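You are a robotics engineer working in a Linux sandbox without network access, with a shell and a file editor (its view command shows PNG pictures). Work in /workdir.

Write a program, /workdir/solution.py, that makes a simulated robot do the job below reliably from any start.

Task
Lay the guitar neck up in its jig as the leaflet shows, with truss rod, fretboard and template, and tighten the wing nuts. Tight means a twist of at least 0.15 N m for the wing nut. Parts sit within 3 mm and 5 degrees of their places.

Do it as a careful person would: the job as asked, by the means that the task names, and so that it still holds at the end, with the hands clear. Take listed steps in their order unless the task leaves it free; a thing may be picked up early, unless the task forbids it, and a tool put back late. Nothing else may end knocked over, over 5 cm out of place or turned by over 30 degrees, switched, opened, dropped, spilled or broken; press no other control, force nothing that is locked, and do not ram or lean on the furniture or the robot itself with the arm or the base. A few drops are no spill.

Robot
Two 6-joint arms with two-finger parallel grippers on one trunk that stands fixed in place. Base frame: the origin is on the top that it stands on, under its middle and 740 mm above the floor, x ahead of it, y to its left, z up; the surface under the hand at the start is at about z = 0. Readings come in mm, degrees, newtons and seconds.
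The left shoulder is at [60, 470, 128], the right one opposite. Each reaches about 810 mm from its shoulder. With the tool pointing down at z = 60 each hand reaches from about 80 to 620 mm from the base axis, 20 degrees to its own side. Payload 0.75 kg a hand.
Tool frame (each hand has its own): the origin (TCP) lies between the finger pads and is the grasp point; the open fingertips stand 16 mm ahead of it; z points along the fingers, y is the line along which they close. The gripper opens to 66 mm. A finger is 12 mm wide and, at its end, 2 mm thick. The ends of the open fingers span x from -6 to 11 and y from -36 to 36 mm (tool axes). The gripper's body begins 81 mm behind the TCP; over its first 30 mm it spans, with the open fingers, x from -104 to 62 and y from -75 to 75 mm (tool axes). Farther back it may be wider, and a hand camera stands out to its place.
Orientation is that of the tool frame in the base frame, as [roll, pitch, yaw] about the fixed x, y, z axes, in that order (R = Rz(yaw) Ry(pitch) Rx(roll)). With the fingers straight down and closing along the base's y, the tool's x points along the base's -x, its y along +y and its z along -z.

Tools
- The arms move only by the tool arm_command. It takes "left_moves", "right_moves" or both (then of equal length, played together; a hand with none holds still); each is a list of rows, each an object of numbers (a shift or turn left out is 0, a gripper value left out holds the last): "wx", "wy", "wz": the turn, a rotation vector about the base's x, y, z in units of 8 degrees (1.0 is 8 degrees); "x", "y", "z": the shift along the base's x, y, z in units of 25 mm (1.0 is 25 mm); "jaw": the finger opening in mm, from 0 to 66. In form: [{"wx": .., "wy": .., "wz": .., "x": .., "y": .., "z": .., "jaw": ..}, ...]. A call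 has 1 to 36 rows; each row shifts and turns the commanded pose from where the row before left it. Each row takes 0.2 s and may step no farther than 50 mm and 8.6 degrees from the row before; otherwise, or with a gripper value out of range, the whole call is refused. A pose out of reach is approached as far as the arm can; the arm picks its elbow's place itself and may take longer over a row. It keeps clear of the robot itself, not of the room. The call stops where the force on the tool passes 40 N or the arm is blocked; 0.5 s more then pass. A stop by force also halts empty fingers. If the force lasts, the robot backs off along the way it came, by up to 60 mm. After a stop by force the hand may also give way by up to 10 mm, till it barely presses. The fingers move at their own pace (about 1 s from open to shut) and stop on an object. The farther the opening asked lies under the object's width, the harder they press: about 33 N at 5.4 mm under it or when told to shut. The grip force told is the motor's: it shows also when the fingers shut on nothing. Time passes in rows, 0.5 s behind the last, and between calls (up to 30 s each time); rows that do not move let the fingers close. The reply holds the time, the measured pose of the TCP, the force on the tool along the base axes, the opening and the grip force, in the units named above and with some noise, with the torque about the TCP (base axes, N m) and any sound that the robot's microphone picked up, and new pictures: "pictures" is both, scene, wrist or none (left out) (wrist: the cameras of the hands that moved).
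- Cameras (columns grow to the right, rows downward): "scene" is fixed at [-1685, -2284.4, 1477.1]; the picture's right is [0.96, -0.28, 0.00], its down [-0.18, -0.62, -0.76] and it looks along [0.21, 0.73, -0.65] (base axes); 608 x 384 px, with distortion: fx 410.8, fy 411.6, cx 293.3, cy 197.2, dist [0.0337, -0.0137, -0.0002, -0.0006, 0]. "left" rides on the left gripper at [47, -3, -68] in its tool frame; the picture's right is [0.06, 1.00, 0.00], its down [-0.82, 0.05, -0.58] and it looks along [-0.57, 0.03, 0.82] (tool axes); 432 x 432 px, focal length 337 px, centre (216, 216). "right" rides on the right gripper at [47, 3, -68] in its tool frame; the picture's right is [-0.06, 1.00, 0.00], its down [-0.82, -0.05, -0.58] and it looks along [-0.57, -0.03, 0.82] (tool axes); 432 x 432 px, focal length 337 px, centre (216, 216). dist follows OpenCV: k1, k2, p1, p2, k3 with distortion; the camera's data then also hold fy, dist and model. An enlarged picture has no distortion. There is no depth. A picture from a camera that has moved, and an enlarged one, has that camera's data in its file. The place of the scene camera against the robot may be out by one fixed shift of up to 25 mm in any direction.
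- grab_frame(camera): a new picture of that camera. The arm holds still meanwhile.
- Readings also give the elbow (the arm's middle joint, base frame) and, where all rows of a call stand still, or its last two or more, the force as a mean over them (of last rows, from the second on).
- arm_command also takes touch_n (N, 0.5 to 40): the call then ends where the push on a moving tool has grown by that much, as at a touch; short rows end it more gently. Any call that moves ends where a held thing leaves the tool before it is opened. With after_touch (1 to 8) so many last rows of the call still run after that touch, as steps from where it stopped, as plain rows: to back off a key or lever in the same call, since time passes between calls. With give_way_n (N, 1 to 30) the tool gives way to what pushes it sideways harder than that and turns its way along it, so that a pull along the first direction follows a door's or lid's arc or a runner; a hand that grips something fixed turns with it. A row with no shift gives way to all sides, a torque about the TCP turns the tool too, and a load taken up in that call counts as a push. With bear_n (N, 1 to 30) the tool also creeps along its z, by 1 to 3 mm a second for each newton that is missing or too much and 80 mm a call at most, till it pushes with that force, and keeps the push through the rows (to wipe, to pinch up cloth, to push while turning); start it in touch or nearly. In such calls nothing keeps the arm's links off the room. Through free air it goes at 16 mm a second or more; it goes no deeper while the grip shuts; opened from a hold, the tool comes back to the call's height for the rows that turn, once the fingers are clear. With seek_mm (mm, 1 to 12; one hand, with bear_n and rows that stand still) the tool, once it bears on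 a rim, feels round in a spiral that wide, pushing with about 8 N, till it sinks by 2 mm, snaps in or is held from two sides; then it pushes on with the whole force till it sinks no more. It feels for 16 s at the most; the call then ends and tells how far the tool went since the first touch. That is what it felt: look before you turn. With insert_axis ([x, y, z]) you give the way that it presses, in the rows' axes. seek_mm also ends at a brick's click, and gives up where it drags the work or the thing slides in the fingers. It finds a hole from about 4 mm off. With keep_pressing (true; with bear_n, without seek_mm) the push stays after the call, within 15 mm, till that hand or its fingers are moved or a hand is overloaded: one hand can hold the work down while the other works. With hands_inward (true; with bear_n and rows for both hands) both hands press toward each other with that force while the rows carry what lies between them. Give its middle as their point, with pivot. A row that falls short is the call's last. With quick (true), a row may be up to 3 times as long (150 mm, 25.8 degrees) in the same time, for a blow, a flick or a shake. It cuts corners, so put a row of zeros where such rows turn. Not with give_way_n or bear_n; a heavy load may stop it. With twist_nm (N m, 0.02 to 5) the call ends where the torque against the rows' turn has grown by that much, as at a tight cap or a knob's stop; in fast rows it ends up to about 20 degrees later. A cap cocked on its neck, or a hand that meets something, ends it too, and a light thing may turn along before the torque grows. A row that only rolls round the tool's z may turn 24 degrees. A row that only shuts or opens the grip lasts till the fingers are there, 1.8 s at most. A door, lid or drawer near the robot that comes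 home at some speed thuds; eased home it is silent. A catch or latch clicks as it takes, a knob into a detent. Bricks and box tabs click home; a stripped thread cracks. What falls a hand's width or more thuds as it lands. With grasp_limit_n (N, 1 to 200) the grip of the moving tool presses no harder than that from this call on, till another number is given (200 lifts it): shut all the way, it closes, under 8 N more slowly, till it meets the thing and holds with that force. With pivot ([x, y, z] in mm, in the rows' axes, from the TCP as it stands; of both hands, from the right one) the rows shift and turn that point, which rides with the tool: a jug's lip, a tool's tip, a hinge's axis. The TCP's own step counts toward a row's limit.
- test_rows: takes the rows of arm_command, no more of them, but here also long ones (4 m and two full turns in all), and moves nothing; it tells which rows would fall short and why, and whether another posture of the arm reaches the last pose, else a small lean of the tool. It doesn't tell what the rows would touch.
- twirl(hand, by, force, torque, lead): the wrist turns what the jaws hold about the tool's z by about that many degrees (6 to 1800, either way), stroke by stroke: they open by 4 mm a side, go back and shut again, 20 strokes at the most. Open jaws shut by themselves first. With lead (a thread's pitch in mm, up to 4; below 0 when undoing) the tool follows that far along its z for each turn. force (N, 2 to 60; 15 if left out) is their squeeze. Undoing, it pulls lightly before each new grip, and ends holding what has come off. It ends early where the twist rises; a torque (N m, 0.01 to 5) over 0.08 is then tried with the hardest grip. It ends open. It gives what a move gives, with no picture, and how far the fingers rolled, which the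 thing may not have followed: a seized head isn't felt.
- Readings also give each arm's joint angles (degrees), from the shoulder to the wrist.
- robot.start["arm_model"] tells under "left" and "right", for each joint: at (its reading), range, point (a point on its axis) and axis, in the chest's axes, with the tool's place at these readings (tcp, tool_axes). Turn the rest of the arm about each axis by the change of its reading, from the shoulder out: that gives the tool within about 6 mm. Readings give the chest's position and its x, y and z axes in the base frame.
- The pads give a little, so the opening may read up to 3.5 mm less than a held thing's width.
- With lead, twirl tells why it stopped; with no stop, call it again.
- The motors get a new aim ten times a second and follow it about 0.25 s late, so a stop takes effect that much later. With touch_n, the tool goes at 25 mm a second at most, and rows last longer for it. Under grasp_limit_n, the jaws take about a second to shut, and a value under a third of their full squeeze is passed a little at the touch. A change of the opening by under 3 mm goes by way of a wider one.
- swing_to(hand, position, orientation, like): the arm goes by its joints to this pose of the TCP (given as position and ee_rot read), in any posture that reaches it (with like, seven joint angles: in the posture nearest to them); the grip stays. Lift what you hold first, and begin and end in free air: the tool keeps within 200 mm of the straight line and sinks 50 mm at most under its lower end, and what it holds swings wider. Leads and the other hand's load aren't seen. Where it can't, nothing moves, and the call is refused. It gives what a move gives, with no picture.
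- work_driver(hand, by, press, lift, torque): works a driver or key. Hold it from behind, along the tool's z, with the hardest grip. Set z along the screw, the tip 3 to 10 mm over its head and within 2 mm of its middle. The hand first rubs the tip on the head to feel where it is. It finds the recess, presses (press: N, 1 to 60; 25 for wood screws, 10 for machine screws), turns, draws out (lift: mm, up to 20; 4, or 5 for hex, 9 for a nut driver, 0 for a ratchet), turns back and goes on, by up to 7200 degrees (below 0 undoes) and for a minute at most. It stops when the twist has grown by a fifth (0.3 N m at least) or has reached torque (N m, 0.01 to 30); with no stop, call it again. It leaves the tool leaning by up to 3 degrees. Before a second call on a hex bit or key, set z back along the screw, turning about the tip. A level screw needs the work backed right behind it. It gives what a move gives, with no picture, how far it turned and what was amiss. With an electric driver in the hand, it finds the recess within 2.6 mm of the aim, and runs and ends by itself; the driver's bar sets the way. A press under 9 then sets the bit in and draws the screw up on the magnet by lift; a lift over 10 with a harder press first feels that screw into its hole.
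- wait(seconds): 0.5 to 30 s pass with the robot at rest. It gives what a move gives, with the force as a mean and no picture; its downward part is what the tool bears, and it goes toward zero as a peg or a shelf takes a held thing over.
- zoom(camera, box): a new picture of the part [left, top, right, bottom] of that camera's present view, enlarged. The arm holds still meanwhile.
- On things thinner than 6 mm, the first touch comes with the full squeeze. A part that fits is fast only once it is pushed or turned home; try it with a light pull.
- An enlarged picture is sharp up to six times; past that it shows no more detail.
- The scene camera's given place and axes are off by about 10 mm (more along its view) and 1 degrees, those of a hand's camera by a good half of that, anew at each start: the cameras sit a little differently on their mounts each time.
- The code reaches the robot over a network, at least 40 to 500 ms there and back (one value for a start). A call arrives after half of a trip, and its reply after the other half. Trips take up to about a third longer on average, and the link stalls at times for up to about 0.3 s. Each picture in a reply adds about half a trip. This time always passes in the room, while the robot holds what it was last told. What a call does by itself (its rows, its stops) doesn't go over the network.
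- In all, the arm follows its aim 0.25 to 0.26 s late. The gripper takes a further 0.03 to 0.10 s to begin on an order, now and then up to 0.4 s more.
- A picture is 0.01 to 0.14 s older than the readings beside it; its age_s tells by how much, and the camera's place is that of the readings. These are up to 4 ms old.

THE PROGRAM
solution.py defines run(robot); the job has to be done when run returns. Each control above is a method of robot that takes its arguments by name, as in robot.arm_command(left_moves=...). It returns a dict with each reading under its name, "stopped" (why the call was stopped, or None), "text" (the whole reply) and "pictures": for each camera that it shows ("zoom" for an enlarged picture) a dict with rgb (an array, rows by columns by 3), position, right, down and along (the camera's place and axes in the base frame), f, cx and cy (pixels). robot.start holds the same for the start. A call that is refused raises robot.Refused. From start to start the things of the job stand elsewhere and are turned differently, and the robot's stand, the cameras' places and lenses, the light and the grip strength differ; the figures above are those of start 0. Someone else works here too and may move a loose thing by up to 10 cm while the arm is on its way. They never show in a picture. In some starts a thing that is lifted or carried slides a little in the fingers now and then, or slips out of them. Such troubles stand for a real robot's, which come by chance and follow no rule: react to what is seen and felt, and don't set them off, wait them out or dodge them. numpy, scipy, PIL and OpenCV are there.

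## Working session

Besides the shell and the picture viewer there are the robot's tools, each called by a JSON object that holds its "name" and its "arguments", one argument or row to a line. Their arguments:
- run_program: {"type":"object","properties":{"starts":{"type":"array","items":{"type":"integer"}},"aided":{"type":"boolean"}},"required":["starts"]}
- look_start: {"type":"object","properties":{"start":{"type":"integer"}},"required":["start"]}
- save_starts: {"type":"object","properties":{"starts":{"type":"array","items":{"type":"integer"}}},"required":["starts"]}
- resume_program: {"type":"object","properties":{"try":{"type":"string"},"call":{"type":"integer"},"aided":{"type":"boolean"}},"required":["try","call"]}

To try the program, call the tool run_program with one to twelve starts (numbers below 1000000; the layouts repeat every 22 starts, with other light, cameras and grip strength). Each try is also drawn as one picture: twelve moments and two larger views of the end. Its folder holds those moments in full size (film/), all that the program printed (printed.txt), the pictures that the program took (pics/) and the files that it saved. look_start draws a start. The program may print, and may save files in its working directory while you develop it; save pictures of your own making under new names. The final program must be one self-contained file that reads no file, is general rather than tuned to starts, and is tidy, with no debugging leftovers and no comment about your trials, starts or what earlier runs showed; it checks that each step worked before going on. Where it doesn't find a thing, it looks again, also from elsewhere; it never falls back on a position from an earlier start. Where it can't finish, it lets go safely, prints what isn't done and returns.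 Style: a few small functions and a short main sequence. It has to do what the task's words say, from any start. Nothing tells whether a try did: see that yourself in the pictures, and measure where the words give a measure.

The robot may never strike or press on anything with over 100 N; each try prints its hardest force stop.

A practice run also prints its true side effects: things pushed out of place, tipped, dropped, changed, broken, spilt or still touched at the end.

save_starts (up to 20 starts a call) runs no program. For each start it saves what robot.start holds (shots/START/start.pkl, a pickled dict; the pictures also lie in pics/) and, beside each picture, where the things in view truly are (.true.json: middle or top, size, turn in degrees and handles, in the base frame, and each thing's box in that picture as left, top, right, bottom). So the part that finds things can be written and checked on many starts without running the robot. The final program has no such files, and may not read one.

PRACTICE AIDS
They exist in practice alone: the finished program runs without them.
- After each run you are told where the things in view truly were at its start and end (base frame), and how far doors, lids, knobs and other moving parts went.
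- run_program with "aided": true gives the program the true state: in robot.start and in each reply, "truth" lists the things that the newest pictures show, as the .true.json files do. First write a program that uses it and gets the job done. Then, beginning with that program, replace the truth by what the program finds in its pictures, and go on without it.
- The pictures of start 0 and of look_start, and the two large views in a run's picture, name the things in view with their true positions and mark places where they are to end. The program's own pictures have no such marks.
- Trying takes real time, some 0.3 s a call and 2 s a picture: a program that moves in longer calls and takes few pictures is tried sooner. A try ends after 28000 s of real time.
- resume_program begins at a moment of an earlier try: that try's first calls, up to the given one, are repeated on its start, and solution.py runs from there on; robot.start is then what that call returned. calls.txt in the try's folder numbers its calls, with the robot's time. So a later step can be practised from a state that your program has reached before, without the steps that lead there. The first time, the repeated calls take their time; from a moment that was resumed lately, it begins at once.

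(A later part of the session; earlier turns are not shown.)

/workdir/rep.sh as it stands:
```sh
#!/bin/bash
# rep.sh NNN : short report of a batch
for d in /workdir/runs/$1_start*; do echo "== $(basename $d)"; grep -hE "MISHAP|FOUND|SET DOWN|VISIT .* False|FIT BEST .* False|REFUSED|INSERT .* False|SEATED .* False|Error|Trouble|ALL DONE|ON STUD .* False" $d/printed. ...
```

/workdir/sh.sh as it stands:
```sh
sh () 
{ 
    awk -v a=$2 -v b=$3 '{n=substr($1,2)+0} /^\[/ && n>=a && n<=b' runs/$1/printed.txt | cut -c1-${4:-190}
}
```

```bash
cd /workdir && cat src/i_nuts.py src/j_main.py; cat dev/dbg.py dev/x4.py; cat lk.py ed.py; cat dev/sv.py
```

```text
# ---------------------------------------------------------------- screwing the nuts down

CLAMP_HEIGHT = JIG_TOP + NECK_THICK + BOARD_THICK
NUT_DOWN, THREAD_TOP, PITCH = CLAMP_HEIGHT + BAR_THICK, STUD_TOP - 6.5, 1
STROKE_END = 155            # the wrist's roll at which each stroke ends
SNUG, TIGHT = .2, .3        # N m


def rolled(arm, aim, roll):
    return np.r_[aim[:5], roll * arm.clockwise]


def nut_grip(world, nut):
    """The tool's pose on the hub of a nut that sits on its stud, with the fingertips well clear of the bar."""
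    height = world.value[nut][2, 3]
    return raised(world[nut], max(2.5, NUT_DOWN + 5 - height)) @ DOWN @ flat(0, 0, -FINGER_TIP)


def turn_nut(world, arm, nut, torque, step=24):
    """Shuts the fingers and turns the nut clockwise, pressing it on while it is high. Tells whether the twist rose."""
    start, press = arm.roll, 3 * (world.value[nut][2, 3] > THREAD_TOP - 1.5)
    end = rolled(arm, arm.sunk(press), STROKE_END)
    aims = np.linspace(arm.aim, end, 2 + int((STROKE_END - start) / step))
    if press:
        aims[1:, :5] = end[:5]
    arm.send(aims[:36], jaw=0, quick=True, twist_nm=torque)
    angle = arm.roll - start
    world.value[nut] = world.value[nut] @ flat(0, 0, -angle / 360 * PITCH, -angle)
    return 'torque' in (arm.stopped or '')


def wind_back(world, arm, nut):
    """Opens the fingers, turns the wrist back clear of the wings and comes down round the hub again."""
    if arm.adrift:
        arm.set_jaw(54)
        arm.lift(20)
    q = arm.joints_for(nut_grip(world, nut), arm.aim)
    q = rolled(arm, q, (q[5] * arm.clockwise + 160) % 180 - 160)
    arm.send([arm.aim, rolled(arm, q - RUN_UP, arm.roll), q - RUN_UP], jaw=54, quick=True)
    tool = nut_grip(world, nut)
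    arm.settle(min((tool, tool @ flat(0, 0, 0, 180)), key=lambda T: abs(yaw_of(inv(arm.tool) @ T))), 1.5, tries=3)


def sits_on_stud(world, arm, nut):
    """Looks how high a nut sits on its stud and how it is turned."""
    if arm.opening < 50:
        arm.set_jaw(54)
    return arm.inspect(nut, spread([.1, .1, 2], [.05, .05, 1]), zoom=50)


def screw_down(world, arm, nut, gap):
    """Turns a nut stroke by stroke till it should be gap over the bar. Tells whether the twist rose before that."""
    while world.value[nut][2, 3] > NUT_DOWN + gap:
        wind_back(world, arm, nut)
        if turn_nut(world, arm, nut, SNUG):
            return True
        if not arm.holds:
            break
    return False


def start_nut(world, arms, nut, seat):
    """Puts a nut on its stud and runs it down till it nearly touches the bar. Gives the arm that did it."""
    way, seat = pick_for(world, arms, nut, seat)
    lower_into(world, arms, way, nut, seat)
    arm, yaw = way.arm, yaw_of(inv(world['jig'] @ seat.pose) @ world[nut])
    world.put(nut, seat.pose @ flat(0, 0, 0, yaw), spread([.2, .2, .5], [.3, .3, 2]), 'jig')
    if arm.holds:
        turn_nut(world, arm, nut, SNUG)
    else:
        expect(sits_on_stud(world, arm, nut), 'slips from the fingers')
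    for _ in range(5):
        screw_down(world, arm, nut, 1)
        expect(sits_on_stud(world, arm, nut), 'falls off its stud')
        if world.value[nut][2, 3] < NUT_DOWN + 1.3:
            let_go(world, arm)
            return arm
    raise Trouble(f'{nut} does not run down its stud')


def tighten(world, arms, arm, nut):
    """Tightens a nut; it counts as tight when it lies on the bar and a slow turn from a fresh grip meets the twist."""
    clear_the_way(arms, arm)
    arm.hold = HOLDS['nut'][0]
    arm.travel(min((raised(nut_grip(world, nut), 30) @ flat(0, 0, 0, spin) for spin in (0, 180)), key=arm.strain))
    for _ in range(5):
        if sits_on_stud(world, arm, nut) and screw_down(world, arm, nut, -3) and sits_on_stud(world, arm, nut):
            wind_back(world, arm, nut)
            if turn_nut(world, arm, nut, TIGHT, step=2) and arm.holds and sits_on_stud(world, arm, nut):
                if world.value[nut][2, 3] < NUT_DOWN + 3:
                    return let_go(world, arm)
    raise Trouble(f'{nut} does not get tight')
# ---------------------------------------------------------------- the job

ANY_WAY = range(0, 360, 30)
NECK_SEAT = Seat('jig', flat(NECK_X, 0, JIG_TOP), 10)
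ROD_SEAT = Seat('neck', flat(-93.5, 0, NECK_THICK - 9.8), 9.8, fall=5.8, near=3.2)
PIN_SEATS = [Seat('neck', flat(x, y, NECK_THICK - 10.5), 10.5, ANY_WAY) for x, y in PIN_HOLES]
BOARD_SEAT = Seat('neck', flat(BOARD_X, 0, NECK_THICK), 16, near=5)
TEMPLATE_SEAT = Seat('neck', flat(TEMPLATE_X, 0, HEAD_THICK), 10, near=4, blind=True)
BAR_SEATS = [Seat('jig', flat(x, 0, CLAMP_HEIGHT), STUD_TOP - CLAMP_HEIGHT, [0, 180]) for x, _ in STUDS[::2]]
NUT_SEATS = [Seat('jig', flat(x, y, THREAD_TOP), STUD_TOP - THREAD_TOP, ANY_WAY, near=4) for x, y in STUDS]


def in_turn(world, arms, parts, seats):
    """Pairs each seat with the nearest of the like parts that are left, if can be one that a single arm can bring."""
    parts = list(parts)
    for seat in seats:
        place = world[seat.base] @ seat.pose
        targets = [place @ flat(0, 0, 0, spin) for spin in seat.spins]
        parts.sort(key=lambda part: (plan(world, arms, part, targets, part in NUTS) is None,
                                     norm(world[part][:2, 3] - place[:2, 3])))
        yield parts.pop(0), seat


def fit_each(world, arms, pairs):
    for part, seat in pairs:
        persist(fit_in, world, arms, part, seat)


def fit_nuts(world, arms):
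    """Runs all four nuts down before it tightens any, the highest first, so that the bars stay level."""
    started = {nut: persist(start_nut, world, arms, nut, seat) for nut, seat in in_turn(world, arms, NUTS, NUT_SEATS)}
    for nut in sorted(started, key=lambda nut: -world.value[nut][2, 3]):
        tighten(world, arms, started[nut], nut)


STEPS = {
    'finding the parts': find_all,
    'neck': lambda world, arms: fit_each(world, arms, [('neck', NECK_SEAT)]),
    'truss rod': lambda world, arms: fit_each(world, arms, [('rod', ROD_SEAT)]),
    'pins': lambda world, arms: fit_each(world, arms, zip(PINS, PIN_SEATS)),
    'fretboard': lambda world, arms: fit_each(world, arms, [('board', BOARD_SEAT)]),
    'template': lambda world, arms: fit_each(world, arms, [('template', TEMPLATE_SEAT)]),
    'clamp bars': lambda world, arms: fit_each(world, arms, in_turn(world, arms, BARS, BAR_SEATS)),
    'wing nuts': fit_nuts}


def run(robot):
    chains = {hand: Chain(robot.start, hand) for hand in SIDE}
    world = World(chains, {hand: chains[hand].home for hand in SIDE})
    arms, left_to_do = [Arm(robot, world, hand) for hand in SIDE], list(STEPS)
    try:
        for name, step in STEPS.items():
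            step(world, arms)
            left_to_do.remove(name)
    except (Trouble, robot.Refused) as trouble:
        print(f'Stopped: {trouble}. Not done: {", ".join(left_to_do)}.')
    for arm in arms:
        free_hand(world, arm)
        arm.park()
# ================================================================ development only
import pickle, time, traceback, os, sys
np.set_printoptions(precision=2, suppress=True, linewidth=200)
cv2.setNumThreads(1)
LOG = dict(n=0, t=0, pics=0)
def say(*a): print(f"[{LOG['n']} {LOG['t']:.0f}s]", *a, flush=True)
def deg(d): return np.r_[d[:3], np.degrees(d[3:])]
def short(T): return f'({T[0,3]:.1f},{T[1,3]:.1f},{T[2,3]:.1f} yaw {yaw_of(T):.2f} tilt {tilt_of(T):.2f})'
class Spy:
    def __init__(s, robot): s.robot, s.start, s.Refused = robot, robot.start, robot.Refused; s.last = robot.start
    def __getattr__(s, name):
        def call(**k):
            try: r = getattr(s.robot, name)(**k)
            except s.robot.Refused as e: LOG['n'] += 1; say('REFUSED', name, str(e)[:200]); raise
            LOG['n'] += 1; LOG['t'] = r.get('time', LOG['t'])
            if 'left_position' in r: s.last = r
            if r.get('truth'): LOG['truth'] = r['truth']
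            extra = [l for l in r.get('text', '').split('\n') if l and not l.startswith(('time', 'left_', 'right_', 'left joints', 'right joints', 'chest', 'truth', 'stops so far'))] if name not in ('grab_frame', 'zoom') else []
            if r.get('stopped') or extra: say('NOTE', name, r.get('stopped'), ' / '.join(extra)[:300])
            return r
        return call
def overlay(w, pic, z=1., text=''):
    im = cv2.resize(pic.rgb, None, fx=z, fy=z, interpolation=cv2.INTER_CUBIC)
    for n in w.parts() + [pic.hand]:
        sh = pic.fingers if n in SIDE else SHAPES[kind_of(n)]
        px, nm, sl, col, dk = visible_edges(pic, sh, w.relative(n, (pic.hand, 'camera'))[0], [] if n in SIDE else w.solids(pic, n))
        if not len(px): continue
        m, o, _ = find_edges(pic, px, nm, col, dk, 3); ok = ((m > .15) & (abs(o) < 1.5)).any(1)
        for u, g in zip(px, ok): cv2.circle(im, tuple(np.int32(u * z * 8 - 4)), 6, (0, 255, 0) if g else (255, 0, 255), -1, cv2.LINE_AA, 3)
    im = np.ascontiguousarray(im[::-1, ::-1]); cv2.putText(im, text, (3, 12), 0, .42, (255, 255, 0), 1); return im
def wrap(owner, name, after):
    old = owner[name] if isinstance(owner, dict) else getattr(owner, name)
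    def new(*a, **k):
        r = old(*a, **k); after(r, *a, **k); return r
    if isinstance(owner, dict): owner[name] = new
    else: setattr(owner, name, new)
def _develop(p, arm, data): p.rgb = data['rgb']; p.raw = (data, arm.opening, arm.bench); p.fresh = True
wrap(Arm, 'develop', _develop)
NAMES = dict(neck='routed neck', rod='truss rod', board='drilled', template='peghead', bar='clamp bar', block='pin block', pin='locating', nut='wing nut')
def true_of(arm, part):
    c = arm.world[part][:3, 3]; ts = [t for t in LOG.get('truth') or [] if t['name'].startswith(NAMES[kind_of(part)])]
    if not ts: return ''
    t = min(ts, key=lambda t: norm(np.array(t['centre']) - c)); return f"TRUE {part} {t['centre']} yaw {t['yaw']} tilt {t['tilt']} z {t['foot_top_z']} est {short(arm.world[part])}"
def _see(w, picture, parts=None):
    if not getattr(picture, 'fresh', False): return _old_see(w, picture, parts)
    snap = w.snapshot(); r = _old_see(w, picture, parts); tag = f"{LOG['n']:04d}"
    os.makedirs('looks', exist_ok=True)
    if parts is None: pickle.dump((snap, picture.raw, picture.hand, picture.joints), open(f"looks/{tag}.pkl", 'wb'))
    cv2.imwrite(f"looks/{tag}.jpg", overlay(w, picture, 1.25, f"{LOG['n']} {picture.hand}")[..., ::-1])
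    held = [f'{n} in hand moved {deg(twist_to(w.value[n], snap[0][n]))}' for n in w.parts() if w.parent[n] in SIDE]
    say('look' if parts is None else 'relook', picture.hand, ' '.join(f'{n}:{v:.2f}' for n, v in r.items() if v is not None), *held)
    return r
_old_see = World.see; World.see = _see
def _unfresh(old):
    def new(world, pictures, *a):
        for p in pictures: p.fresh = False
        if len(pictures) == 1: os.makedirs('looks', exist_ok=True); pickle.dump((world.snapshot(), pictures[0].raw, pictures[0].hand, pictures[0].joints), open(f"looks/{LOG['n']:04d}.pkl", 'wb')); cv2.imwrite(f"looks/{LOG['n']:04d}.jpg", pictures[0].rgb[::-1, ::-1, ::-1])
        return old(world, pictures, *a)
    return new
locate = _unfresh(locate)
wrap(Arm, 'inspect', lambda r, arm, part, *a, **k: LOG.get('truth') and say('   ', true_of(arm, part)))
def _settle(r, arm, T, *a, **k): say('settle', arm.hand, deg(twist_to(T, arm.tool)), 'lag', arm.lag)
wrap(Arm, 'settle', _settle)
def state(arm):
    l = arm.robot.last; h = arm.hand
    return f"tool {arm.tool[:3,3]} give {deg(twist_to(arm.chain.forward(arm.world.joints[h] - arm.lag)[0], arm.chain.forward(arm.aim)[0]))} F {l[h+'_wrist_force']} M {l[h+'_moment']} w {arm.opening}"
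wrap(Arm, 'lower', lambda r, arm, d, **k: say(f'lower {d:.1f}', state(arm)))
wrap(Arm, 'set_jaw', lambda r, arm, o: say(f'jaw {o}', state(arm)))
G = globals()
wrap(Arm, 'seek', lambda r, arm, *a: say('SOUGHT', state(arm)))
wrap(G, 'close_in', lambda r, w, way, part: say('close in', r, deg(twist_to(inv(way.arm.tool) @ w[part], inv(way.leaning)))))
wrap(G, 'search', lambda r, *a: say('search', ' '.join(f'{s:.2f}:{T[0,3]:.0f},{T[1,3]:.0f},{yaw_of(T):.0f}' for s, T in r[:6])))
wrap(G, 'survey', lambda r, *a: pickle.dump([(p.raw, p.hand, p.joints) for p in r] + [a[0][0].robot.start], open(f"survey_{LOG['n']}.pkl", 'wb')))
wrap(G, 'locate', lambda r, w, p, parts, *a: say('locate', *[f'{n} {short(w[n])}' for n in parts if n not in r], 'MISSING' * bool(r), *r))
wrap(G, 'plan', lambda r, w, arms, part, *a, **k: say('plan', part, short(w[part]), r and (r.arm.hand, r.hold.width, short(r.leaning @ DOWN), short(r.target))))
wrap(G, 'take', lambda r, w, arms, way, part: say('TAKEN', part))
wrap(G, 'insert', lambda r, w, arm, part, seat, feel: say('INSERT', part, r, deg(twist_to(w.relative(part, seat.base)[0], seat.pose))))
wrap(Arm, 'lift', lambda r, arm, d, **k: say(f'lift {d:.1f}', state(arm)))
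_assume = World.assume
def assume(w, name, to, T, dev):
    if to not in SIDE: say('found at', name, deg(twist_to(w.relative(name, to)[0], T)))
    _assume(w, name, to, T, dev)
World.assume = assume
wrap(G, 'is_seated', lambda r, w, arm, part, seat: say('SEATED', part, r, deg(twist_to(w.value[part], seat.pose))))
wrap(G, 'fit_in', lambda r, w, arms, part, seat: checkpoint(w, arms, part))
wrap(G, 'put_down', lambda r, w, arm, part, place: say('SET DOWN', part, short(w[part]), 'wanted', short(place)))
wrap(STEPS, 'finding the parts', lambda r, w, arms: checkpoint(w, arms, 'survey'))
wrap(G, 'find_again', lambda r, w, arms, part: say('FOUND AGAIN', part, short(w[part]), true_of(arms[0], part)))
wrap(G, 'guesses', lambda r, w, p, part, *a: say('guesses', part, *[short(T) for T in r[:5]]))
wrap(G, 'visit', lambda r, w, arms, part, poses: say('VISIT', part, r))
wrap(G, 'fit_best', lambda r, w, p, part, poses, ways: say('FIT BEST', part, r, [round(tilt_of(T)) for T in ways]))
def _mishap(s, *a): Exception.__init__(s, *a); say('MISHAP', type(s).__name__, *a, 'in', ' < '.join(f.name for f in traceback.extract_stack()[-2::-1] if f.name not in ('new', 'expect', '<lambda>'))[:110])
Mishap.__init__ = _mishap
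def _quiet(old):
    def new(world, pictures, part):
        for p in pictures: p.fresh = False
        return old(world, pictures, part)
    return new
World.see_again = _quiet(World.see_again)
def rstate(arm): return state(arm) + f' roll {arm.roll:.1f}'
wrap(G, 'sweep', lambda r, *a: say('sweep', f'{r[0]:.2f}', r[1], r[2] is not None and short(r[2])))
wrap(G, 'turn_nut', lambda r, w, arm, nut, torque, **k: say('TURN', nut, torque, r, f'z {w.value[nut][2,3] - NUT_DOWN:.1f}', rstate(arm)))
wrap(G, 'sits_on_stud', lambda r, w, arm, nut: say('ON STUD', nut, r, f'z {w.value[nut][2,3] - NUT_DOWN:.1f}', true_of(arm, BARS[int(np.argmin([norm(w[b][:3,3] - w[nut][:3,3]) for b in BARS]))]) if LOG.get('truth') else ''))
wrap(G, 'start_nut', lambda r, w, arms, nut, seat: checkpoint(w, arms, 'started ' + nut))
wrap(G, 'tighten', lambda r, w, arms, arm, nut: checkpoint(w, arms, 'TIGHT ' + nut))
wrap(G, 'preview', lambda r, w, arms, seat: say('neck at', deg(twist_to(w.value['neck'], NECK_SEAT.pose))))
def _see_nut(r, w, picture, nut, doubt, *a):
    c = apply(w.relative(nut, (picture.hand, 'camera'))[0], (0, 0, 10)); u = picture.project(c); z = 400 / (60 * picture.f / c[2])
    im = cv2.warpAffine(picture.rgb, np.array([[z, 0, 200 - z * (u[0] - .5) - .5], [0, z, 200 - z * (u[1] - .5) - .5]]), (400, 400), flags=cv2.INTER_CUBIC)
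    for v in visible_edges(picture, SHAPES['nut'], w.relative(nut, (picture.hand, 'camera'))[0], w.solids(picture, nut))[0]: cv2.circle(im, tuple(np.int32(((v - u) * z + 199.5) * 8)), 8, (0, 255, 0) if r else (255, 0, 255), -1, cv2.LINE_AA, 3)
    im = np.ascontiguousarray(im[::-1, ::-1]); cv2.putText(im, f"{LOG['n']} {nut}", (3, 12), 0, .42, (255, 255, 0), 1)
    os.makedirs('nuts', exist_ok=True); cv2.imwrite(f"nuts/{LOG['n']:04d}.jpg", im[..., ::-1]); say('   nut', r, w.parent[nut], short(w.value[nut] if w.parent[nut] not in SIDE else DOWN @ w.value[nut]))
wrap(World, 'see_nut', _see_nut)
def checkpoint(world, arms, tag):
    pickle.dump((world.snapshot(), arms[0].robot.start, [{k: v for k, v in a.__dict__.items() if k not in ('robot', 'world', 'chain', 'hold')} for a in arms], dict(LOG), arms[0].world.homes), open(f"cp_{LOG['n']}.pkl", 'wb'))
    say('CHECKPOINT', tag, f'cpu {time.process_time():.0f}')
def begin(robot, resume=None):
    robot = Spy(robot)
    if resume: snap, robot.start, states, log, homes = pickle.load(open(resume, 'rb')); LOG.update(log)
    pickle.dump([robot.start], open('start.pkl', 'wb'))
    chains = {hand: Chain(robot.start, hand) for hand in SIDE}
    world = World(chains, {hand: chains[hand].home for hand in SIDE}); arms = [Arm(robot, world, hand) for hand in SIDE]
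    if resume:
        world.restore(snap); world.homes = {k: v if isinstance(v, list) else [v] for k, v in homes.items()}
        for a, s in zip(arms, states): a.__dict__.update(s)
    return world, arms
def run(robot):
    world, arms = begin(robot)
    try:
        for name, step in STEPS.items(): step(world, arms)
        say('ALL DONE')
    except Exception: traceback.print_exc()
    for arm in arms: free_hand(world, arm); arm.park()
    print('.' * 1500)
import sys,cv2,glob,numpy as np
# lk.py run first last [columns] [size]
run=sys.argv[1];fs=sorted(glob.glob(f'/workdir/runs/{run}/*.jpg' if '/' in run else f'/workdir/runs/{run}/looks/*.jpg'))
if ',' in sys.argv[2]: want=set(map(int,sys.argv[2].strip(',').split(',')));fs=[f for f in fs if int(f[-8:-4]) in want];a=sys.argv[3:]
else: fs=[f for f in fs if int(sys.argv[2])<=int(f[-8:-4])<=int(sys.argv[3])];a=sys.argv[4:]
c=int(a[0]) if a else 4;z=int(a[1]) if len(a)>1 else 480
ims=[cv2.resize(cv2.imread(f),(z,z),interpolation=cv2.INTER_AREA) for f in fs]
while len(ims)%c: ims.append(ims[0]*0)
cv2.imwrite('/workdir/pics/a.png',np.vstack([np.hstack(ims[i:i+c]) for i in range(0,len(ims),c)]))
def sub(path,old,new,count=1):
    p='/workdir/'+path;s=open(p).read();assert old in s,(path,old[:60]);open(p,'w').write(s.replace(old,new) if count==0 else s.replace(old,new,count))
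def block(path,start,end,new):
    p='/workdir/'+path;s=open(p).read();i=s.index(start);j=len(s) if end is None else s.index(end,i+1);open(p,'w').write(s[:i]+new+s[j:])
exec(open('/workdir/dev/lib.py').read())
def load(path):
    d=pickle.load(open(path,'rb'));st=d[-1];ch={h:Chain(st,h) for h in SIDE}
    w=World(ch,{h:ch[h].home.copy() for h in SIDE});P=[]
    for (data,op,bench),h,q in d[:-1]:
        p=Picture(data,h,q,op,bench);p.rgb=data['rgb'];P.append(p)
    return w,P
def look(run,n):
    snap,(data,op,bench),h,q=pickle.load(open(f'/workdir/runs/{run}/looks/{n:04d}.pkl','rb'))
    st=pickle.load(open(sorted(glob.glob(f'/workdir/runs/{run}/survey_*.pkl')+glob.glob(f'/workdir/runs/{run}/start.pkl'))[0],'rb'))[-1];ch={g:Chain(st,g) for g in SIDE}
    w=World(ch,{g:ch[g].home.copy() for g in SIDE});w.restore(snap);p=Picture(data,h,q,op,bench);p.rgb=data['rgb'];w.follow(h,q)
    return w,p
def crop(w,p,part,mm=22,out=400,at=(0,0,13)):
    c=apply(w.relative(part,(p.hand,'camera'))[0],at);u=p.project(c);r=mm*p.f/c[2];z=out/2/r
    M=np.array([[z,0,out/2-z*(u[0]-.5)-.5],[0,z,out/2-z*(u[1]-.5)-.5]]);im=cv2.warpAffine(p.rgb,M,(out,out),flags=cv2.INTER_CUBIC)
    for n in w.parts():
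        px,nm,sl,col,dk=visible_edges(p,SHAPES[kind_of(n)],w.relative(n,(p.hand,'camera'))[0],w.solids(p,n))
        if not len(px): continue
        m,o,_=find_edges(p,px,nm,col,dk,3);ok=((m>.15)&(abs(o)<1.5)).any(1)
        for v,g in zip(px,ok): cv2.circle(im,tuple(np.int32(((v-u)*z+out/2-.5)*8)),10,(0,255,0) if g else (255,0,255),-1,cv2.LINE_AA,3)
    return np.ascontiguousarray(im[::-1,::-1])
```

```bash
cd /workdir && ./rep.sh 026; . ./sh.sh; sh 026_start6 55 135 230
```

```text
== 026_start0
[49 89s] INSERT neck False [-0.37 -0.08  4.69  0.09  0.19  0.02]
[120 194s] SET DOWN pin 0 (198.9,0.2,0.0 yaw -0.02 tilt 0.00)
[222 348s] INSERT board False [ 1.42  1.59  8.49  0.35 -0.38  0.48]
[321 499s] REFUSED swing_to it found no way there; nothing moved
[329 516s] SET DOWN bar 1 (201.0,-0.3,0.0 yaw 59.64 tilt 0.00)
[421 686s] MISHAP Mishap is not where it was in take < fetch < pick_for
[432 701s] FOUND AGAIN nut 0 (411.9,668.3,0.0 yaw 119.43 tilt 0.00) TRUE nut 0 [416.0, 667.0, 9.0] yaw 118.0 tilt 0 z [0.0, 18.0]
[511 862s] SET DOWN nut 1 (198.7,1.8,0.0 yaw 30.24 tilt 0.00)
[587 1012s] SET DOWN nut 2 (200.2,2.0,0.0 yaw 120.03 tilt 0.00)
[730 1305s] ALL DONE
== 026_start10
[105 173s] SET DOWN pin 0 (200.2,-59.8,0.0 yaw -0.48 tilt 0.00)
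[197 312s] MISHAP Slipped slips from the fingers in arrive < send < glide < shift < lift < take < fetch < pick_for
[198 313s] MISHAP Slipped slips from the fingers in arrive < send < set_jaw < free_hand
[208 326s] FOUND AGAIN board (524.2,135.7,12.6 yaw -85.26 tilt 0.25) TRUE board [526.0, 131.0, 15.0] yaw -86.0 tilt 0 z [12.0, 18.0]
[293 471s] SET DOWN bar 0 (200.2,-58.5,0.0 yaw -150.10 tilt 0.00)
[363 573s] MISHAP Mishap is not where it was in take < fetch < pick_for
[374 587s] FOUND AGAIN nut 2 (449.4,479.7,-0.0 yaw -11.79 tilt 0.00) TRUE nut 2 [454.0, 476.0, 9.0] yaw -11.0 tilt 0 z [0.0, 18.0]
[447 733s] MISHAP Slipped slips from the fingers in arrive < send < set_jaw < take < fetch < pick_for
[447 733s] MISHAP Mishap cannot be gripped in take < fetch < pick_for
[458 746s] FOUND AGAIN nut 1 (105.7,293.4,-0.0 yaw 37.79 tilt 0.00) TRUE nut 1 [109.0, 294.0, 9.0] yaw 37.0 tilt 0 z [0.0, 18.0]
[609 1043s] SET DOWN nut 0 (199.3,1.2,0.0 yaw -119.55 tilt 0.00)
[778 1366s] ALL DONE
== 026_start2
[104 186s] SET DOWN pin 0 (199.9,-0.1,0.0 yaw -0.15 tilt 0.00)
[251 428s] SET DOWN bar 1 (201.1,1.2,0.0 yaw -149.73 tilt 0.00)
[453 821s] SET DOWN nut 1 (199.6,1.6,0.0 yaw 30.12 tilt 0.00)
[659 1255s] ALL DONE
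== 026_start3
[111 209s] SET DOWN pin 0 (199.5,-0.6,0.0 yaw 0.33 tilt 0.00)
[448 868s] MISHAP Slipped slips from the fingers in arrive < send < set_jaw < take < fetch < pick_for
[448 868s] MISHAP Mishap cannot be gripped in take < fetch < pick_for
[461 887s] VISIT nut 3 False
[501 975s] VISIT nut 3 False
[538 1055s] VISIT nut 3 False
    raise Trouble(f'{part} is lost')
<run_path>.Trouble: nut 3 is lost
== 026_start5
[94 156s] SEATED rod False [ 1.06  0.12  4.91  0.46  0.9  -0.08]
[94 156s] MISHAP Mishap does not lie right in fit_in
[103 180s] FOUND AGAIN rod (368.3,125.9,33.5 yaw 90.50 tilt 1.82) TRUE rod [368.0, 153.0, 39.0] yaw -90.0 tilt 1 z [30.0, 47.0]
[114 200s] MISHAP Slipped slips from the fingers in arrive < send < glide < bring < lower_into
[115 200s] MISHAP Slipped slips from the fingers in arrive < send < set_jaw < free_hand
[128 239s] FOUND AGAIN rod (240.1,26.8,5.6 yaw -90.28 tilt 90.02) TRUE rod [236.0, 31.0, 4.0] yaw -90.0 tilt 90 z [-1.0, 9.0]
[150 276s] SET DOWN rod (470.4,237.3,16.2 yaw -88.03 tilt 90.00)
[151 276s] MISHAP Mishap does not stay where it is put in pick_for
[159 303s] FOUND AGAIN rod (470.1,236.9,15.0 yaw -87.90 tilt 89.93) TRUE rod [466.0, 241.0, 15.0] yaw -88.0 tilt 90 z [11.0, 19.0]
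[161 310s] MISHAP Mishap is not where it was in fetch < pick_for
[169 337s] FOUND AGAIN rod (470.6,236.3,14.9 yaw -87.81 tilt 89.90) TRUE rod [466.0, 241.0, 15.0] yaw -88.0 tilt 90 z [11.0, 19.0]
[171 343s] MISHAP Mishap is not where it was in fetch < pick_for
[179 368s] FOUND AGAIN rod (470.7,236.3,15.1 yaw -87.92 tilt 90.00) TRUE rod [466.0, 241.0, 15.0] yaw -88.0 tilt 90 z [11.0, 19.0]
[181 373s] MISHAP Mishap is not where it was in fetch < pick_for
[189 398s] FOUND AGAIN rod (470.9,235.9,14.5 yaw -87.80 tilt 89.93) TRUE rod [466.0, 241.0, 15.0] yaw -88.0 tilt 90 z [11.0, 19.0]
[191 404s] MISHAP Mishap is not where it was in fetch < pick_for
    raise Trouble(f'{part} {mishap}') from None
<run_path>.Trouble: rod is not where it was
== 026_start6
[97 184s] SEATED rod False [0.01 0.36 5.09 0.35 1.07 0.05]
[97 184s] MISHAP Mishap does not lie right in fit_in
[106 211s] FOUND AGAIN rod (370.3,252.9,37.7 yaw -90.82 tilt 1.15) TRUE rod [367.0, 255.0, 39.0] yaw -90.0 tilt 1 z [30.0, 47.0]
[117 230s] MISHAP Slipped slips from the fingers in arrive < send < set_jaw < take < fetch < pick_for
[117 230s] MISHAP Mishap cannot be gripped in take < fetch < pick_for
[128 255s] FOUND AGAIN rod (371.5,257.4,28.8 yaw -90.97 tilt 2.18) TRUE rod [367.0, 256.0, 34.0] yaw -90.0 tilt 0 z [30.0, 39.0]
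[128 255s] MISHAP Mishap is out of reach in pick_for
[136 278s] FOUND AGAIN rod (370.0,253.3,34.8 yaw -90.74 tilt 0.58) TRUE rod [367.0, 256.0, 34.0] yaw -90.0 tilt 0 z [30.0, 39.0]
[148 301s] MISHAP Slipped slips from the fingers in arrive < send < set_jaw < take < fetch < pick_for
[148 301s] MISHAP Mishap cannot be gripped in take < fetch < pick_for
[159 330s] FOUND AGAIN rod (372.2,226.6,31.4 yaw 89.35 tilt 0.16) TRUE rod [368.0, 255.0, 34.0] yaw -90.0 tilt 0 z [30.0, 39.0]
[159 330s] MISHAP Mishap is out of reach in pick_for
[167 350s] FOUND AGAIN rod (371.7,226.0,30.4 yaw 89.29 tilt 0.26) TRUE rod [368.0, 255.0, 34.0] yaw -90.0 tilt 0 z [30.0, 39.0]
[167 350s] MISHAP Mishap is out of reach in pick_for
[175 371s] FOUND AGAIN rod (370.4,251.4,36.9 yaw -90.47 tilt 0.68) TRUE rod [368.0, 255.0, 34.0] yaw -90.0 tilt 0 z [30.0, 39.0]
[185 390s] MISHAP Slipped slips from the fingers in arrive < send < set_jaw < take < fetch < pick_for
[185 390s] MISHAP Mishap cannot be gripped in take < fetch < pick_for
    raise Trouble(f'{part} {mishap}') from None
<run_path>.Trouble: rod cannot be gripped
== 026_start7
[30 64s] MISHAP Slipped slips from the fingers in arrive < send < glide < shift < lift < take < fetch < pick_for
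[31 65s] MISHAP Slipped slips from the fingers in arrive < send < set_jaw < free_hand
[41 77s] FOUND AGAIN neck (220.8,146.5,-0.1 yaw -92.42 tilt 0.44) TRUE neck [214.0, 146.0, 13.0] yaw -93.0 tilt 0 z [0.0, 26.0]
[125 212s] SET DOWN pin 0 (215.0,-0.4,0.0 yaw -0.26 tilt 0.00)
[250 393s] INSERT template False [-0.48 -0.25 10.29 -0.16  0.09 -0.18]
[275 442s] REFUSED swing_to it found no way there; nothing moved
[284 460s] SET DOWN bar 1 (216.5,0.8,0.0 yaw 59.53 tilt 0.00)
[335 536s] INSERT bar 0 False [-0.6   0.09 26.94  0.18  0.04 -0.23]
[681 1237s] ALL DONE
== 026_start8
[54 112s] INSERT neck False [-1.43 -0.55  3.42 -0.07 -0.07  0.08]
[129 238s] SET DOWN pin 0 (214.6,-0.6,0.0 yaw 0.09 tilt 0.00)
[257 446s] INSERT template False [-1.21 -0.16  9.74  0.15  0.24 -0.07]
[291 521s] SET DOWN bar 1 (214.9,2.0,0.0 yaw -149.88 tilt 0.00)
[350 614s] INSERT bar 0 False [-1.72 -1.85 26.31 -0.24  0.05 -0.19]
[519 974s] SET DOWN nut 3 (214.9,0.4,0.0 yaw -149.86 tilt 0.00)
[748 1465s] ALL DONE
[55 114s] lift 45.0 tool [372.41 133.02  83.96] give [ -3.6    0.63 -11.58   1.16   1.17  -0.01] F [0.5, -0.2, -3.4] M [-0.1, -0.03, -0.04] w 66.2
[58 118s] look left jig:0.88 neck:1.00 rod:0.92 board:0.80 template:1.00 bar 0:0.90 bar 1:1.00
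[58 118s]     TRUE neck [367.0, 163.0, 31.0] yaw -90.0 tilt 0 z [18.0, 44.0] est (370.5,158.7,17.7 yaw -90.77 tilt 0.19)
[58 118s] found at neck [ 0.35 -0.37 -0.09  0.18  0.04  0.04]
[58 118s] SEATED neck True [ 0.15 -0.45 -0.01  0.05  0.    0.02]
[58 118s] CHECKPOINT neck cpu 32
[58 118s] plan rod (460.6,316.3,12.0 yaw -90.00 tilt 0.00) ('left', 5.8, '(1.0,0.0,21.0 yaw 0.00 tilt 0.00)', '(371.7,252.4,29.8 yaw -90.79 tilt 0.06)')
[61 123s] look left jig:0.38 neck:0.99 rod:0.59 board:0.89 template:1.00 bar 0:1.00 bar 1:0.97
[61 123s] look left jig:0.38 neck:0.99 rod:0.65 board:0.89 template:1.00 bar 0:1.00 bar 1:0.97
[61 123s]     TRUE rod [455.0, 321.0, 17.0] yaw -89.0 tilt 0 z [12.0, 21.0] est (460.0,316.3,12.0 yaw -89.94 tilt 0.00)
[62 127s] jaw 24 tool [459.71 313.1  149.12] give [-1.2  -2.39 -0.61  0.01  0.06 -0.05] F [-2.0, -0.1, 0.1] M [0.04, 0.03, 0.06] w 23.7
[64 128s] look left jig:0.95 neck:1.00 rod:0.81 board:0.94 bar 1:1.00
[64 128s]     TRUE rod [455.0, 321.0, 17.0] yaw -89.0 tilt 0 z [12.0, 21.0] est (460.2,317.1,12.0 yaw -89.93 tilt 0.01)
[68 136s] settle left [-0.81  0.49  0.85 -0.05 -0.17  0.31] lag [-0.17  0.34  0.02 -0.26  0.12 -0.22]
[69 138s] lower 8.2 tool [460.48 315.45  34.27] give [-0.04 -0.35  0.43  0.02  0.08 -0.05] F [0.4, 0.2, 2.8] M [0.1, 0.07, -0.06] w 23.7
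[69 138s] close in True [ 0.59 -0.25  1.27 -0.17 -0.04 -0.22]
[70 140s] jaw 0 tool [460.58 315.24  33.58] give [ 0.06 -0.55 -0.27  0.02  0.08 -0.05] F [0.1, -0.4, 4.5] M [0.04, 0.05, -0.03] w 5.5
[71 142s] lift 45.0 tool [461.43 314.64  77.31] give [ -5.97  -0.84 -15.76   0.67   2.32   0.  ] F [0.3, 1.2, -5.2] M [-0.06, -0.05, 0.02] w 5.5
[71 142s] TAKEN rod
[72 142s] look left jig:1.00 neck:1.00 rod:0.98 board:0.84 bar 1:1.00 rod in hand moved [-0.13 -0.05 -1.41 -0.19  0.8  -0.29]
[72 142s]     TRUE rod [456.0, 321.0, 61.0] yaw -89.0 tilt 0 z [56.0, 66.0] est (461.1,316.2,56.8 yaw -89.94 tilt 1.01)
[74 147s] look left jig:1.00 neck:1.00 rod:1.00 board:1.00 rod in hand moved [-0.03 -0.03 -1.15 -0.12 -0.14  0.07]
[74 147s]     TRUE rod [366.0, 256.0, 124.0] yaw -90.0 tilt 1 z [118.0, 130.0] est (370.4,252.6,121.5 yaw -90.90 tilt 0.90)
[76 150s] look left jig:1.00 neck:1.00 rod:1.00 rod in hand moved [ 0.01 -0.02 -0.7  -0.11 -0.87  0.03]
[76 150s]     TRUE rod [365.0, 257.0, 65.0] yaw -90.0 tilt 1 z [58.0, 72.0] est (369.1,253.5,62.7 yaw -90.75 tilt 0.85)
[78 154s] relook right jig:0.69 neck:0.97 board:0.41 bar 0:1.00 bar 1:1.00 rod in hand moved [-0.02  0.    0.   -0.   -0.   -0.  ]
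[79 154s] look right jig:0.85 neck:0.84 rod:0.97 board:1.00 bar 1:1.00 rod in hand moved [ 1.39 -0.05  3.29  0.04  0.56  0.  ]
[79 154s]     TRUE rod [365.0, 258.0, 64.0] yaw -90.0 tilt 1 z [57.0, 71.0] est (369.1,254.9,59.4 yaw -90.80 tilt 0.32)
[80 158s] settle left [ 1.12 -0.83  1.16 -0.15 -0.16 -0.1 ] lag [-0.16  0.34  0.28 -0.31  0.09 -0.1 ]
[81 158s] look left jig:1.00 neck:0.68 rod:0.98 rod in hand moved [-0.    0.08 -0.32  0.12  0.07  0.03]
[81 158s]     TRUE rod [366.0, 256.0, 51.0] yaw -90.0 tilt 0 z [45.0, 57.0] est (370.1,253.4,45.6 yaw -90.83 tilt 0.16)
[82 158s] look right jig:0.93 neck:0.81 rod:1.00 board:1.00 bar 1:1.00 rod in hand moved [-0.6   0.04 -0.19  0.02 -0.25 -0.03]
[82 158s]     TRUE rod [366.0, 256.0, 51.0] yaw -90.0 tilt 0 z [45.0, 56.0] est (370.1,252.7,45.8 yaw -90.80 tilt 0.14)
[87 169s] settle left [ 0.23  0.8  -1.87  0.18  0.02 -0.09] lag [-0.11  0.35  0.18 -0.15 -0.   -0.03]
[88 171s] lower 9.9 tool [371.3  249.39  56.59] give [ 0.05 -0.75  0.98 -0.09 -0.11  0.05] F [0.5, -0.1, 4.4] M [0.19, 0.07, 0.0] w 5.5
[88 171s] INSERT rod True [ 1.22 -0.08  4.9   0.11 -0.19  0.08]
[89 173s] jaw 24 tool [371.   249.3   56.59] give [-0.25 -0.85  0.98 -0.19 -0.01  0.14] F [0.7, -0.1, -0.7] M [0.02, 0.08, 0.01] w 24.3
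[90 175s] lift 45.0 tool [371.53 249.38 104.28] give [ -5.71   1.44 -10.97   1.02   1.63  -0.12] F [0.8, -0.6, -2.6] M [-0.03, -0.07, -0.03] w 24.3
[93 179s] look left jig:0.35 neck:0.71 rod:1.00 board:0.76 template:1.00 bar 0:0.90 bar 1:1.00
[93 179s]     TRUE rod [367.0, 255.0, 39.0] yaw -90.0 tilt 1 z [30.0, 47.0] est (371.8,252.7,34.9 yaw -90.91 tilt 0.98)
[95 181s] look left jig:0.85 neck:1.00 rod:1.00 board:0.87 template:1.00 bar 0:1.00 bar 1:0.94
[95 181s]     TRUE rod [367.0, 255.0, 39.0] yaw -90.0 tilt 1 z [30.0, 47.0] est (371.7,252.7,34.9 yaw -90.78 tilt 1.06)
[97 184s] look left jig:0.93 neck:0.96 rod:1.00 board:0.80 template:0.12 bar 0:0.69 bar 1:0.92
[97 184s]     TRUE rod [367.0, 255.0, 39.0] yaw -90.0 tilt 1 z [30.0, 47.0] est (371.5,252.7,35.1 yaw -90.76 tilt 1.19)
[97 184s] SEATED rod False [0.01 0.36 5.09 0.35 1.07 0.05]
[97 184s] MISHAP Mishap does not lie right in fit_in < persist < fit_each < run < <module> < _run_code < _run_module_as_main
[100 190s] look left jig:0.74 neck:0.62 board:0.85 template:1.00 bar 0:1.00 bar 1:1.00
[102 192s] look left jig:0.74 neck:0.81 board:0.75
[104 195s] look left jig:0.98 neck:1.00 board:0.85 template:1.00 bar 0:1.00 bar 1:1.00
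[104 195s] search 0.81:377,219,-90 0.78:377,240,-90 0.74:377,195,-90 0.70:377,160,89 0.66:377,261,-90 0.64:377,132,89
[104 195s] search 0.75:373,209,-90 0.73:373,240,-90 0.69:373,181,89 0.68:373,149,89 0.64:373,125,89 0.62:377,296,-90
[104 195s] search 0.78:373,223,89 0.76:373,289,-90 0.72:373,261,-90 0.65:373,310,91 0.63:373,331,91 0.60:370,128,89
[104 195s] search 0.81:370,230,89 0.79:370,286,-90 0.78:370,251,-90 0.76:370,205,89 0.70:370,181,89 0.69:370,307,91
[104 195s] search 0.74:366,181,89 0.70:366,205,89 0.68:366,237,89 0.63:366,153,89 0.61:366,275,-90 0.53:366,128,89
[104 195s] guesses rod (370.1,253.6,42.0 yaw -91.42 tilt 0.00) (369.4,261.7,42.0 yaw 89.78 tilt 0.00) (369.5,250.7,42.0 yaw -90.22 tilt 0.00) (373.6,246.6,28.0 yaw -91.42 tilt 0.00) (369.5,229.7,42.0 yaw 88.58 tilt 0.00)
[104 195s] FIT BEST rod True [0, 90]
[106 211s] relook left jig:0.90 neck:0.94 template:1.00 bar 0:1.00 bar 1:1.00
[106 211s] FIT BEST rod True [0]
[106 211s] FOUND AGAIN rod (370.3,252.9,37.7 yaw -90.82 tilt 1.15) TRUE rod [367.0, 255.0, 39.0] yaw -90.0 tilt 1 z [30.0, 47.0] est (370.3,252.9,37.7 yaw -90.82 tilt 1.15)
[106 211s] plan rod (370.3,252.9,37.7 yaw -90.82 tilt 1.15) ('left', 5.8, '(1.0,0.0,21.0 yaw 0.00 tilt 0.00)', '(371.3,252.4,30.0 yaw -90.83 tilt 0.09)')
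[108 214s] look left jig:0.91 neck:0.97 rod:0.88 template:1.00 bar 0:1.00 bar 1:1.00
[108 214s]     TRUE rod [367.0, 255.0, 39.0] yaw -90.0 tilt 1 z [30.0, 47.0] est (370.5,253.4,38.0 yaw -90.82 tilt 1.25)
[109 217s] jaw 24 tool [368.09 251.03 144.09] give [-1.48  0.92 -6.34  0.38  1.17  0.04] F [0.1, 0.5, -0.6] M [-0.08, 0.01, -0.01] w 24.4
[111 219s] look left jig:1.00 neck:0.91 rod:0.83
[111 219s]     TRUE rod [367.0, 255.0, 39.0] yaw -90.0 tilt 1 z [30.0, 47.0] est (370.5,254.0,38.1 yaw -90.80 tilt 1.32)
[115 227s] settle left [-0.37  0.31  1.07  0.34  0.08  0.06] lag [-0.28  0.29  0.29 -0.13 -0.18 -0.45]
[116 229s] lower 8.0 tool [370.1  251.47  60.79] give [-0.36 -0.89  0.77 -0.17  0.06  0.07] F [0.9, 0.0, 2.3] M [0.08, 0.06, -0.03] w 24.4
[116 229s] close in True [ 1.15  0.23  1.74 -0.02  0.35  0.03]
[117 230s] MISHAP Slipped slips from the fingers in arrive < send < set_jaw < take < fetch < pick_for < fit_in < persist < fit_each < run < <module> < _run_code <
[117 230s] MISHAP Mishap cannot be gripped in take < fetch < pick_for < fit_in < persist < fit_each < run < <module> < _run_code < _run_module_as_main
[118 232s] jaw 24 tool [369.59 251.12  59.76] give [-0.86 -1.19 -0.23  0.23  0.16  0.28] F [-1.1, 1.2, 1.2] M [-0.02, -0.08, -0.03] w 24.1
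[119 234s] lift 45.0 tool [371.49 250.06 108.18] give [ -4.15   0.49 -10.13   1.17   1.49   0.28] F [1.3, 0.8, -3.2] M [-0.03, -0.05, -0.05] w 24.1
[122 237s] look left jig:0.77 neck:1.00 board:0.89 template:1.00 bar 0:1.00 bar 1:1.00
[124 240s] look left jig:0.77 neck:1.00 board:0.67
[126 243s] look left jig:0.96 neck:1.00 board:0.83 template:1.00 bar 0:1.00 bar 1:1.00 block:0.79
[126 243s] search 0.80:376,199,-90 0.80:376,227,-90 0.72:376,248,-90 0.68:376,175,91 0.64:376,301,-90 0.63:376,273,-90
[126 243s] search 0.74:372,245,-90 0.74:372,203,-90 0.66:372,178,91 0.65:372,154,89 0.62:376,290,-90 0.62:372,129,89
[126 243s] search 0.77:372,290,-90 0.75:372,248,-90 0.67:372,311,91 0.66:372,220,89 0.64:372,332,91 0.60:369,150,89
[126 243s] search 0.73:369,227,91 0.72:369,259,-90 0.71:369,283,-90 0.66:369,189,89 0.62:369,304,91 0.58:369,329,91
[126 243s] search 0.71:365,182,89 0.66:365,203,89 0.64:365,224,89 0.62:365,157,89 0.61:365,245,89 0.59:365,266,-90
[126 243s] guesses rod (372.3,266.5,28.0 yaw 89.78 tilt 0.00) (372.3,248.5,28.0 yaw -90.22 tilt 0.00) (368.6,251.5,42.0 yaw -89.40 tilt 0.00) (372.3,245.0,14.0 yaw -90.22 tilt 0.00) (368.8,259.0,42.0 yaw -90.22 tilt 0.00)
[126 243s] FIT BEST rod True [0, 90]
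[128 255s] relook left jig:0.90 neck:0.96 template:1.00 bar 0:1.00 bar 1:1.00
[128 255s] FIT BEST rod True [0]
[128 255s] FOUND AGAIN rod (371.5,257.4,28.8 yaw -90.97 tilt 2.18) TRUE rod [367.0, 256.0, 34.0] yaw -90.0 tilt 0 z [30.0, 39.0] est (371.5,257.4,28.8 yaw -90.97 tilt 2.18)
[128 255s] plan rod (371.5,257.4,28.8 yaw -90.97 tilt 2.18) None
[128 255s] plan rod (371.5,257.4,28.8 yaw -90.97 tilt 2.18) None
[128 255s] MISHAP Mishap is out of reach in pick_for < fit_in < persist < fit_each < run < <module> < _run_code < _run_module_as_main
[130 259s] look left jig:0.67 neck:1.00 board:0.83 template:1.00 bar 0:1.00 bar 1:1.00
[132 262s] look left jig:0.77 neck:1.00 board:0.69
[134 265s] look left jig:0.94 neck:1.00 board:1.00 template:1.00 bar 0:1.00 bar 1:1.00
[134 265s] search 0.81:377,220,-90 0.78:377,241,-90 0.73:377,196,-90 0.69:377,171,91 0.66:377,262,-90 0.64:377,147,91
[134 265s] search 0.79:373,234,-90 0.79:373,206,-90 0.72:373,255,-90 0.68:373,182,91 0.65:373,290,-90 0.62:373,157,91
[134 265s] search 0.73:373,287,-90 0.68:373,248,-90 0.66:370,213,-90 0.65:373,308,91 0.64:370,171,89 0.63:370,143,89
[134 265s] search 0.70:370,224,91 0.68:370,290,-90 0.67:370,248,91 0.60:366,185,89 0.60:370,318,91 0.58:366,119,89
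[134 265s] search 0.69:366,220,89 0.68:366,192,89 0.67:366,241,89 0.63:366,283,-90 0.60:366,168,89 0.56:366,304,91
[134 265s] guesses rod (373.0,234.4,14.0 yaw -90.22 tilt 0.00) (372.9,262.9,28.0 yaw 89.78 tilt 0.00) (373.0,255.4,14.0 yaw -90.22 tilt 0.00) (372.9,210.4,14.0 yaw 89.78 tilt 0.00) (373.0,206.4,14.0 yaw -90.22 tilt 0.00)
[134 265s] FIT BEST rod True [0, 90]
```

```bash
cd /workdir && python3 lk.py 026_start6 79,81,82,93,95,97,126,128 4 480; for r in runs/02[2356]_start*; do echo "== $r"; grep -E "INSERT rod|SEATED rod|found at rod" $r/printed.txt | cut -c1-120; done
```

```text
== runs/022_start1
[83 150s] INSERT rod True [-0.15 -0.21  5.6   0.11 -0.23  0.18]
[88 157s] found at rod [-0.    0.08  1.15 -0.03 -0.51  0.05]
[88 157s] SEATED rod True [-0.01  0.48  0.04 -0.01 -0.01  0.32]
== runs/022_start12
[98 188s] INSERT rod True [ 0.57 -0.24  8.03 -0.23 -0.27  0.07]
[103 194s] found at rod [-0.    0.02  0.27 -0.01 -0.59  0.08]
[103 194s] SEATED rod True [ 0.32 -0.12  0.03  0.   -0.02  0.31]
== runs/022_start19
[87 152s] INSERT rod True [-0.01  0.48  8.71  0.2  -0.08  0.11]
[92 159s] found at rod [-0.02  0.04  0.15 -0.02 -0.56  0.09]
[92 159s] SEATED rod True [ 0.08 -0.07  0.01  0.   -0.01  0.3 ]
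== runs/022_start21
[86 169s] found at rod [-0.23  0.18 -1.48 -0.07 -0.33  0.18]
[86 169s] SEATED rod True [-0.13 -0.31 -0.04  0.   -0.    0.33]
== runs/023_start12
[88 164s] INSERT rod True [ 0.91 -0.02  8.82  0.31 -0.06  0.01]
[93 171s] found at rod [ 0.11 -0.1   0.24  0.03 -0.58  0.03]
[93 171s] SEATED rod True [ 0.38 -0.25  0.03  0.   -0.02  0.26]
== runs/023_start13
[82 147s] INSERT rod True [ 1.02 -1.36  8.64  0.35 -0.15  0.  ]
[87 154s] found at rod [-0.    0.04  0.58 -0.02 -0.65  0.07]
[87 154s] SEATED rod True [-0.    0.19  0.02 -0.   -0.02  0.41]
== runs/023_start14
[97 169s] INSERT rod True [ 0.21  0.26  6.44 -0.07  0.02  0.13]
[102 175s] found at rod [ 0.   -0.01 -0.11  0.   -0.05  0.01]
[102 175s] SEATED rod True [ 0.   -0.05 -0.    0.   -0.    0.03]
== runs/023_start15
[98 177s] INSERT rod True [ 1.44 -0.32  8.3   0.36 -0.2   0.01]
[103 184s] found at rod [ 0.06 -0.04  0.38  0.01 -0.6   0.05]
[103 184s] SEATED rod True [ 0.41 -0.16  0.04  0.   -0.02  0.29]
== runs/023_start17
== runs/023_start20
[81 132s] INSERT rod True [ 0.81 -0.36  7.74 -0.18  0.2  -0.02]
[86 139s] found at rod [ 0.    0.02  0.26 -0.02 -0.73  0.11]
[86 139s] SEATED rod True [ 0.35 -0.15  0.04  0.   -0.02  0.35]
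== runs/023_start4
== runs/023_start9
[101 205s] INSERT rod True [ 0.8   0.37  7.81  0.33 -0.09  0.  ]
[106 213s] found at rod [-0.    0.08  0.97 -0.03 -0.49  0.07]
[106 213s] SEATED rod True [ 0.54  0.12  0.08 -0.   -0.02  0.22]
== runs/025_start13
[102 174s] INSERT rod True [-0.18 -0.45  5.01  0.09 -0.21  0.1 ]
[107 180s] found at rod [-0.    0.06  0.98 -0.03 -0.61  0.06]
[107 180s] SEATED rod True [-0.01  0.39  0.04 -0.01 -0.02  0.39]
== runs/025_start17
[111 192s] INSERT rod True [ 0.32  0.51  6.73  0.11 -0.04  0.03]
[116 198s] found at rod [-0.03  0.11  0.95 -0.05 -0.48  0.08]
[116 198s] SEATED rod True [ 0.49  0.16  0.08 -0.   -0.02  0.24]
== runs/025_start20
[119 197s] INSERT rod True [ 0.25 -0.78  7.98 -0.02  0.15  0.12]
[124 204s] found at rod [ 0.04 -0.03  0.28 -0.01 -0.69  0.09]
[124 204s] SEATED rod True [ 0.36 -0.16  0.04  0.   -0.02  0.32]
== runs/025_start4
[98 167s] INSERT rod True [-0.1   0.51  6.45  0.05 -0.12  0.24]
[103 174s] found at rod [ 0.04 -0.09 -0.29  0.01 -0.75  0.09]
[103 174s] SEATED rod True [ 0.1  -0.31 -0.01  0.   -0.01  0.37]
== runs/026_start0
[95 156s] INSERT rod True [ 0.3  -0.53  5.01 -0.07 -0.15  0.37]
[100 162s] found at rod [-0.    0.05  0.88 -0.03 -0.62  0.06]
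[100 162s] SEATED rod True [-0.01  0.35  0.03 -0.01 -0.02  0.4 ]
== runs/026_start10
[79 132s] INSERT rod True [ 0.07 -0.09  7.65 -0.13 -0.04  0.11]
[84 139s] found at rod [-0.09  0.15  0.6  -0.05 -0.41  0.09]
[84 139s] SEATED rod True [ 0.31  0.15  0.05 -0.   -0.02  0.24]
== runs/026_start2
[77 139s] INSERT rod True [ 0.79 -0.15  6.41 -0.04  0.16  0.22]
[82 147s] found at rod [ 0.03  0.01  0.53 -0.02 -0.56  0.06]
[82 147s] SEATED rod True [ 0.55 -0.1   0.06  0.   -0.02  0.26]
== runs/026_start3
[87 166s] INSERT rod True [ 0.34 -0.07  5.9   0.05 -0.04  0.05]
[92 173s] found at rod [-0.    0.06  0.85 -0.03 -0.47  0.05]
[92 173s] SEATED rod True [-0.    0.34  0.03 -0.01 -0.01  0.29]
== runs/026_start5
[85 145s] INSERT rod True [ 1.56  0.07  7.48  0.25 -0.02  0.39]
[94 156s] SEATED rod False [ 1.06  0.12  4.91  0.46  0.9  -0.08]
== runs/026_start6
[88 171s] INSERT rod True [ 1.22 -0.08  4.9   0.11 -0.19  0.08]
[97 184s] SEATED rod False [0.01 0.36 5.09 0.35 1.07 0.05]
== runs/026_start7
[98 172s] INSERT rod True [ 0.34 -0.17  6.23  0.06  0.01  0.17]
[103 178s] found at rod [-0.    0.04  0.59 -0.02 -0.47  0.05]
[103 178s] SEATED rod True [-0.    0.2   0.02 -0.   -0.01  0.29]
== runs/026_start8
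[103 192s] INSERT rod True [ 1.67 -0.15  8.35  0.14 -0.44 -0.16]
[108 200s] found at rod [-0.06  0.17  1.24 -0.05 -0.42  0.08]
[108 200s] SEATED rod True [ 0.27  0.39  0.06 -0.01 -0.01  0.22]
```

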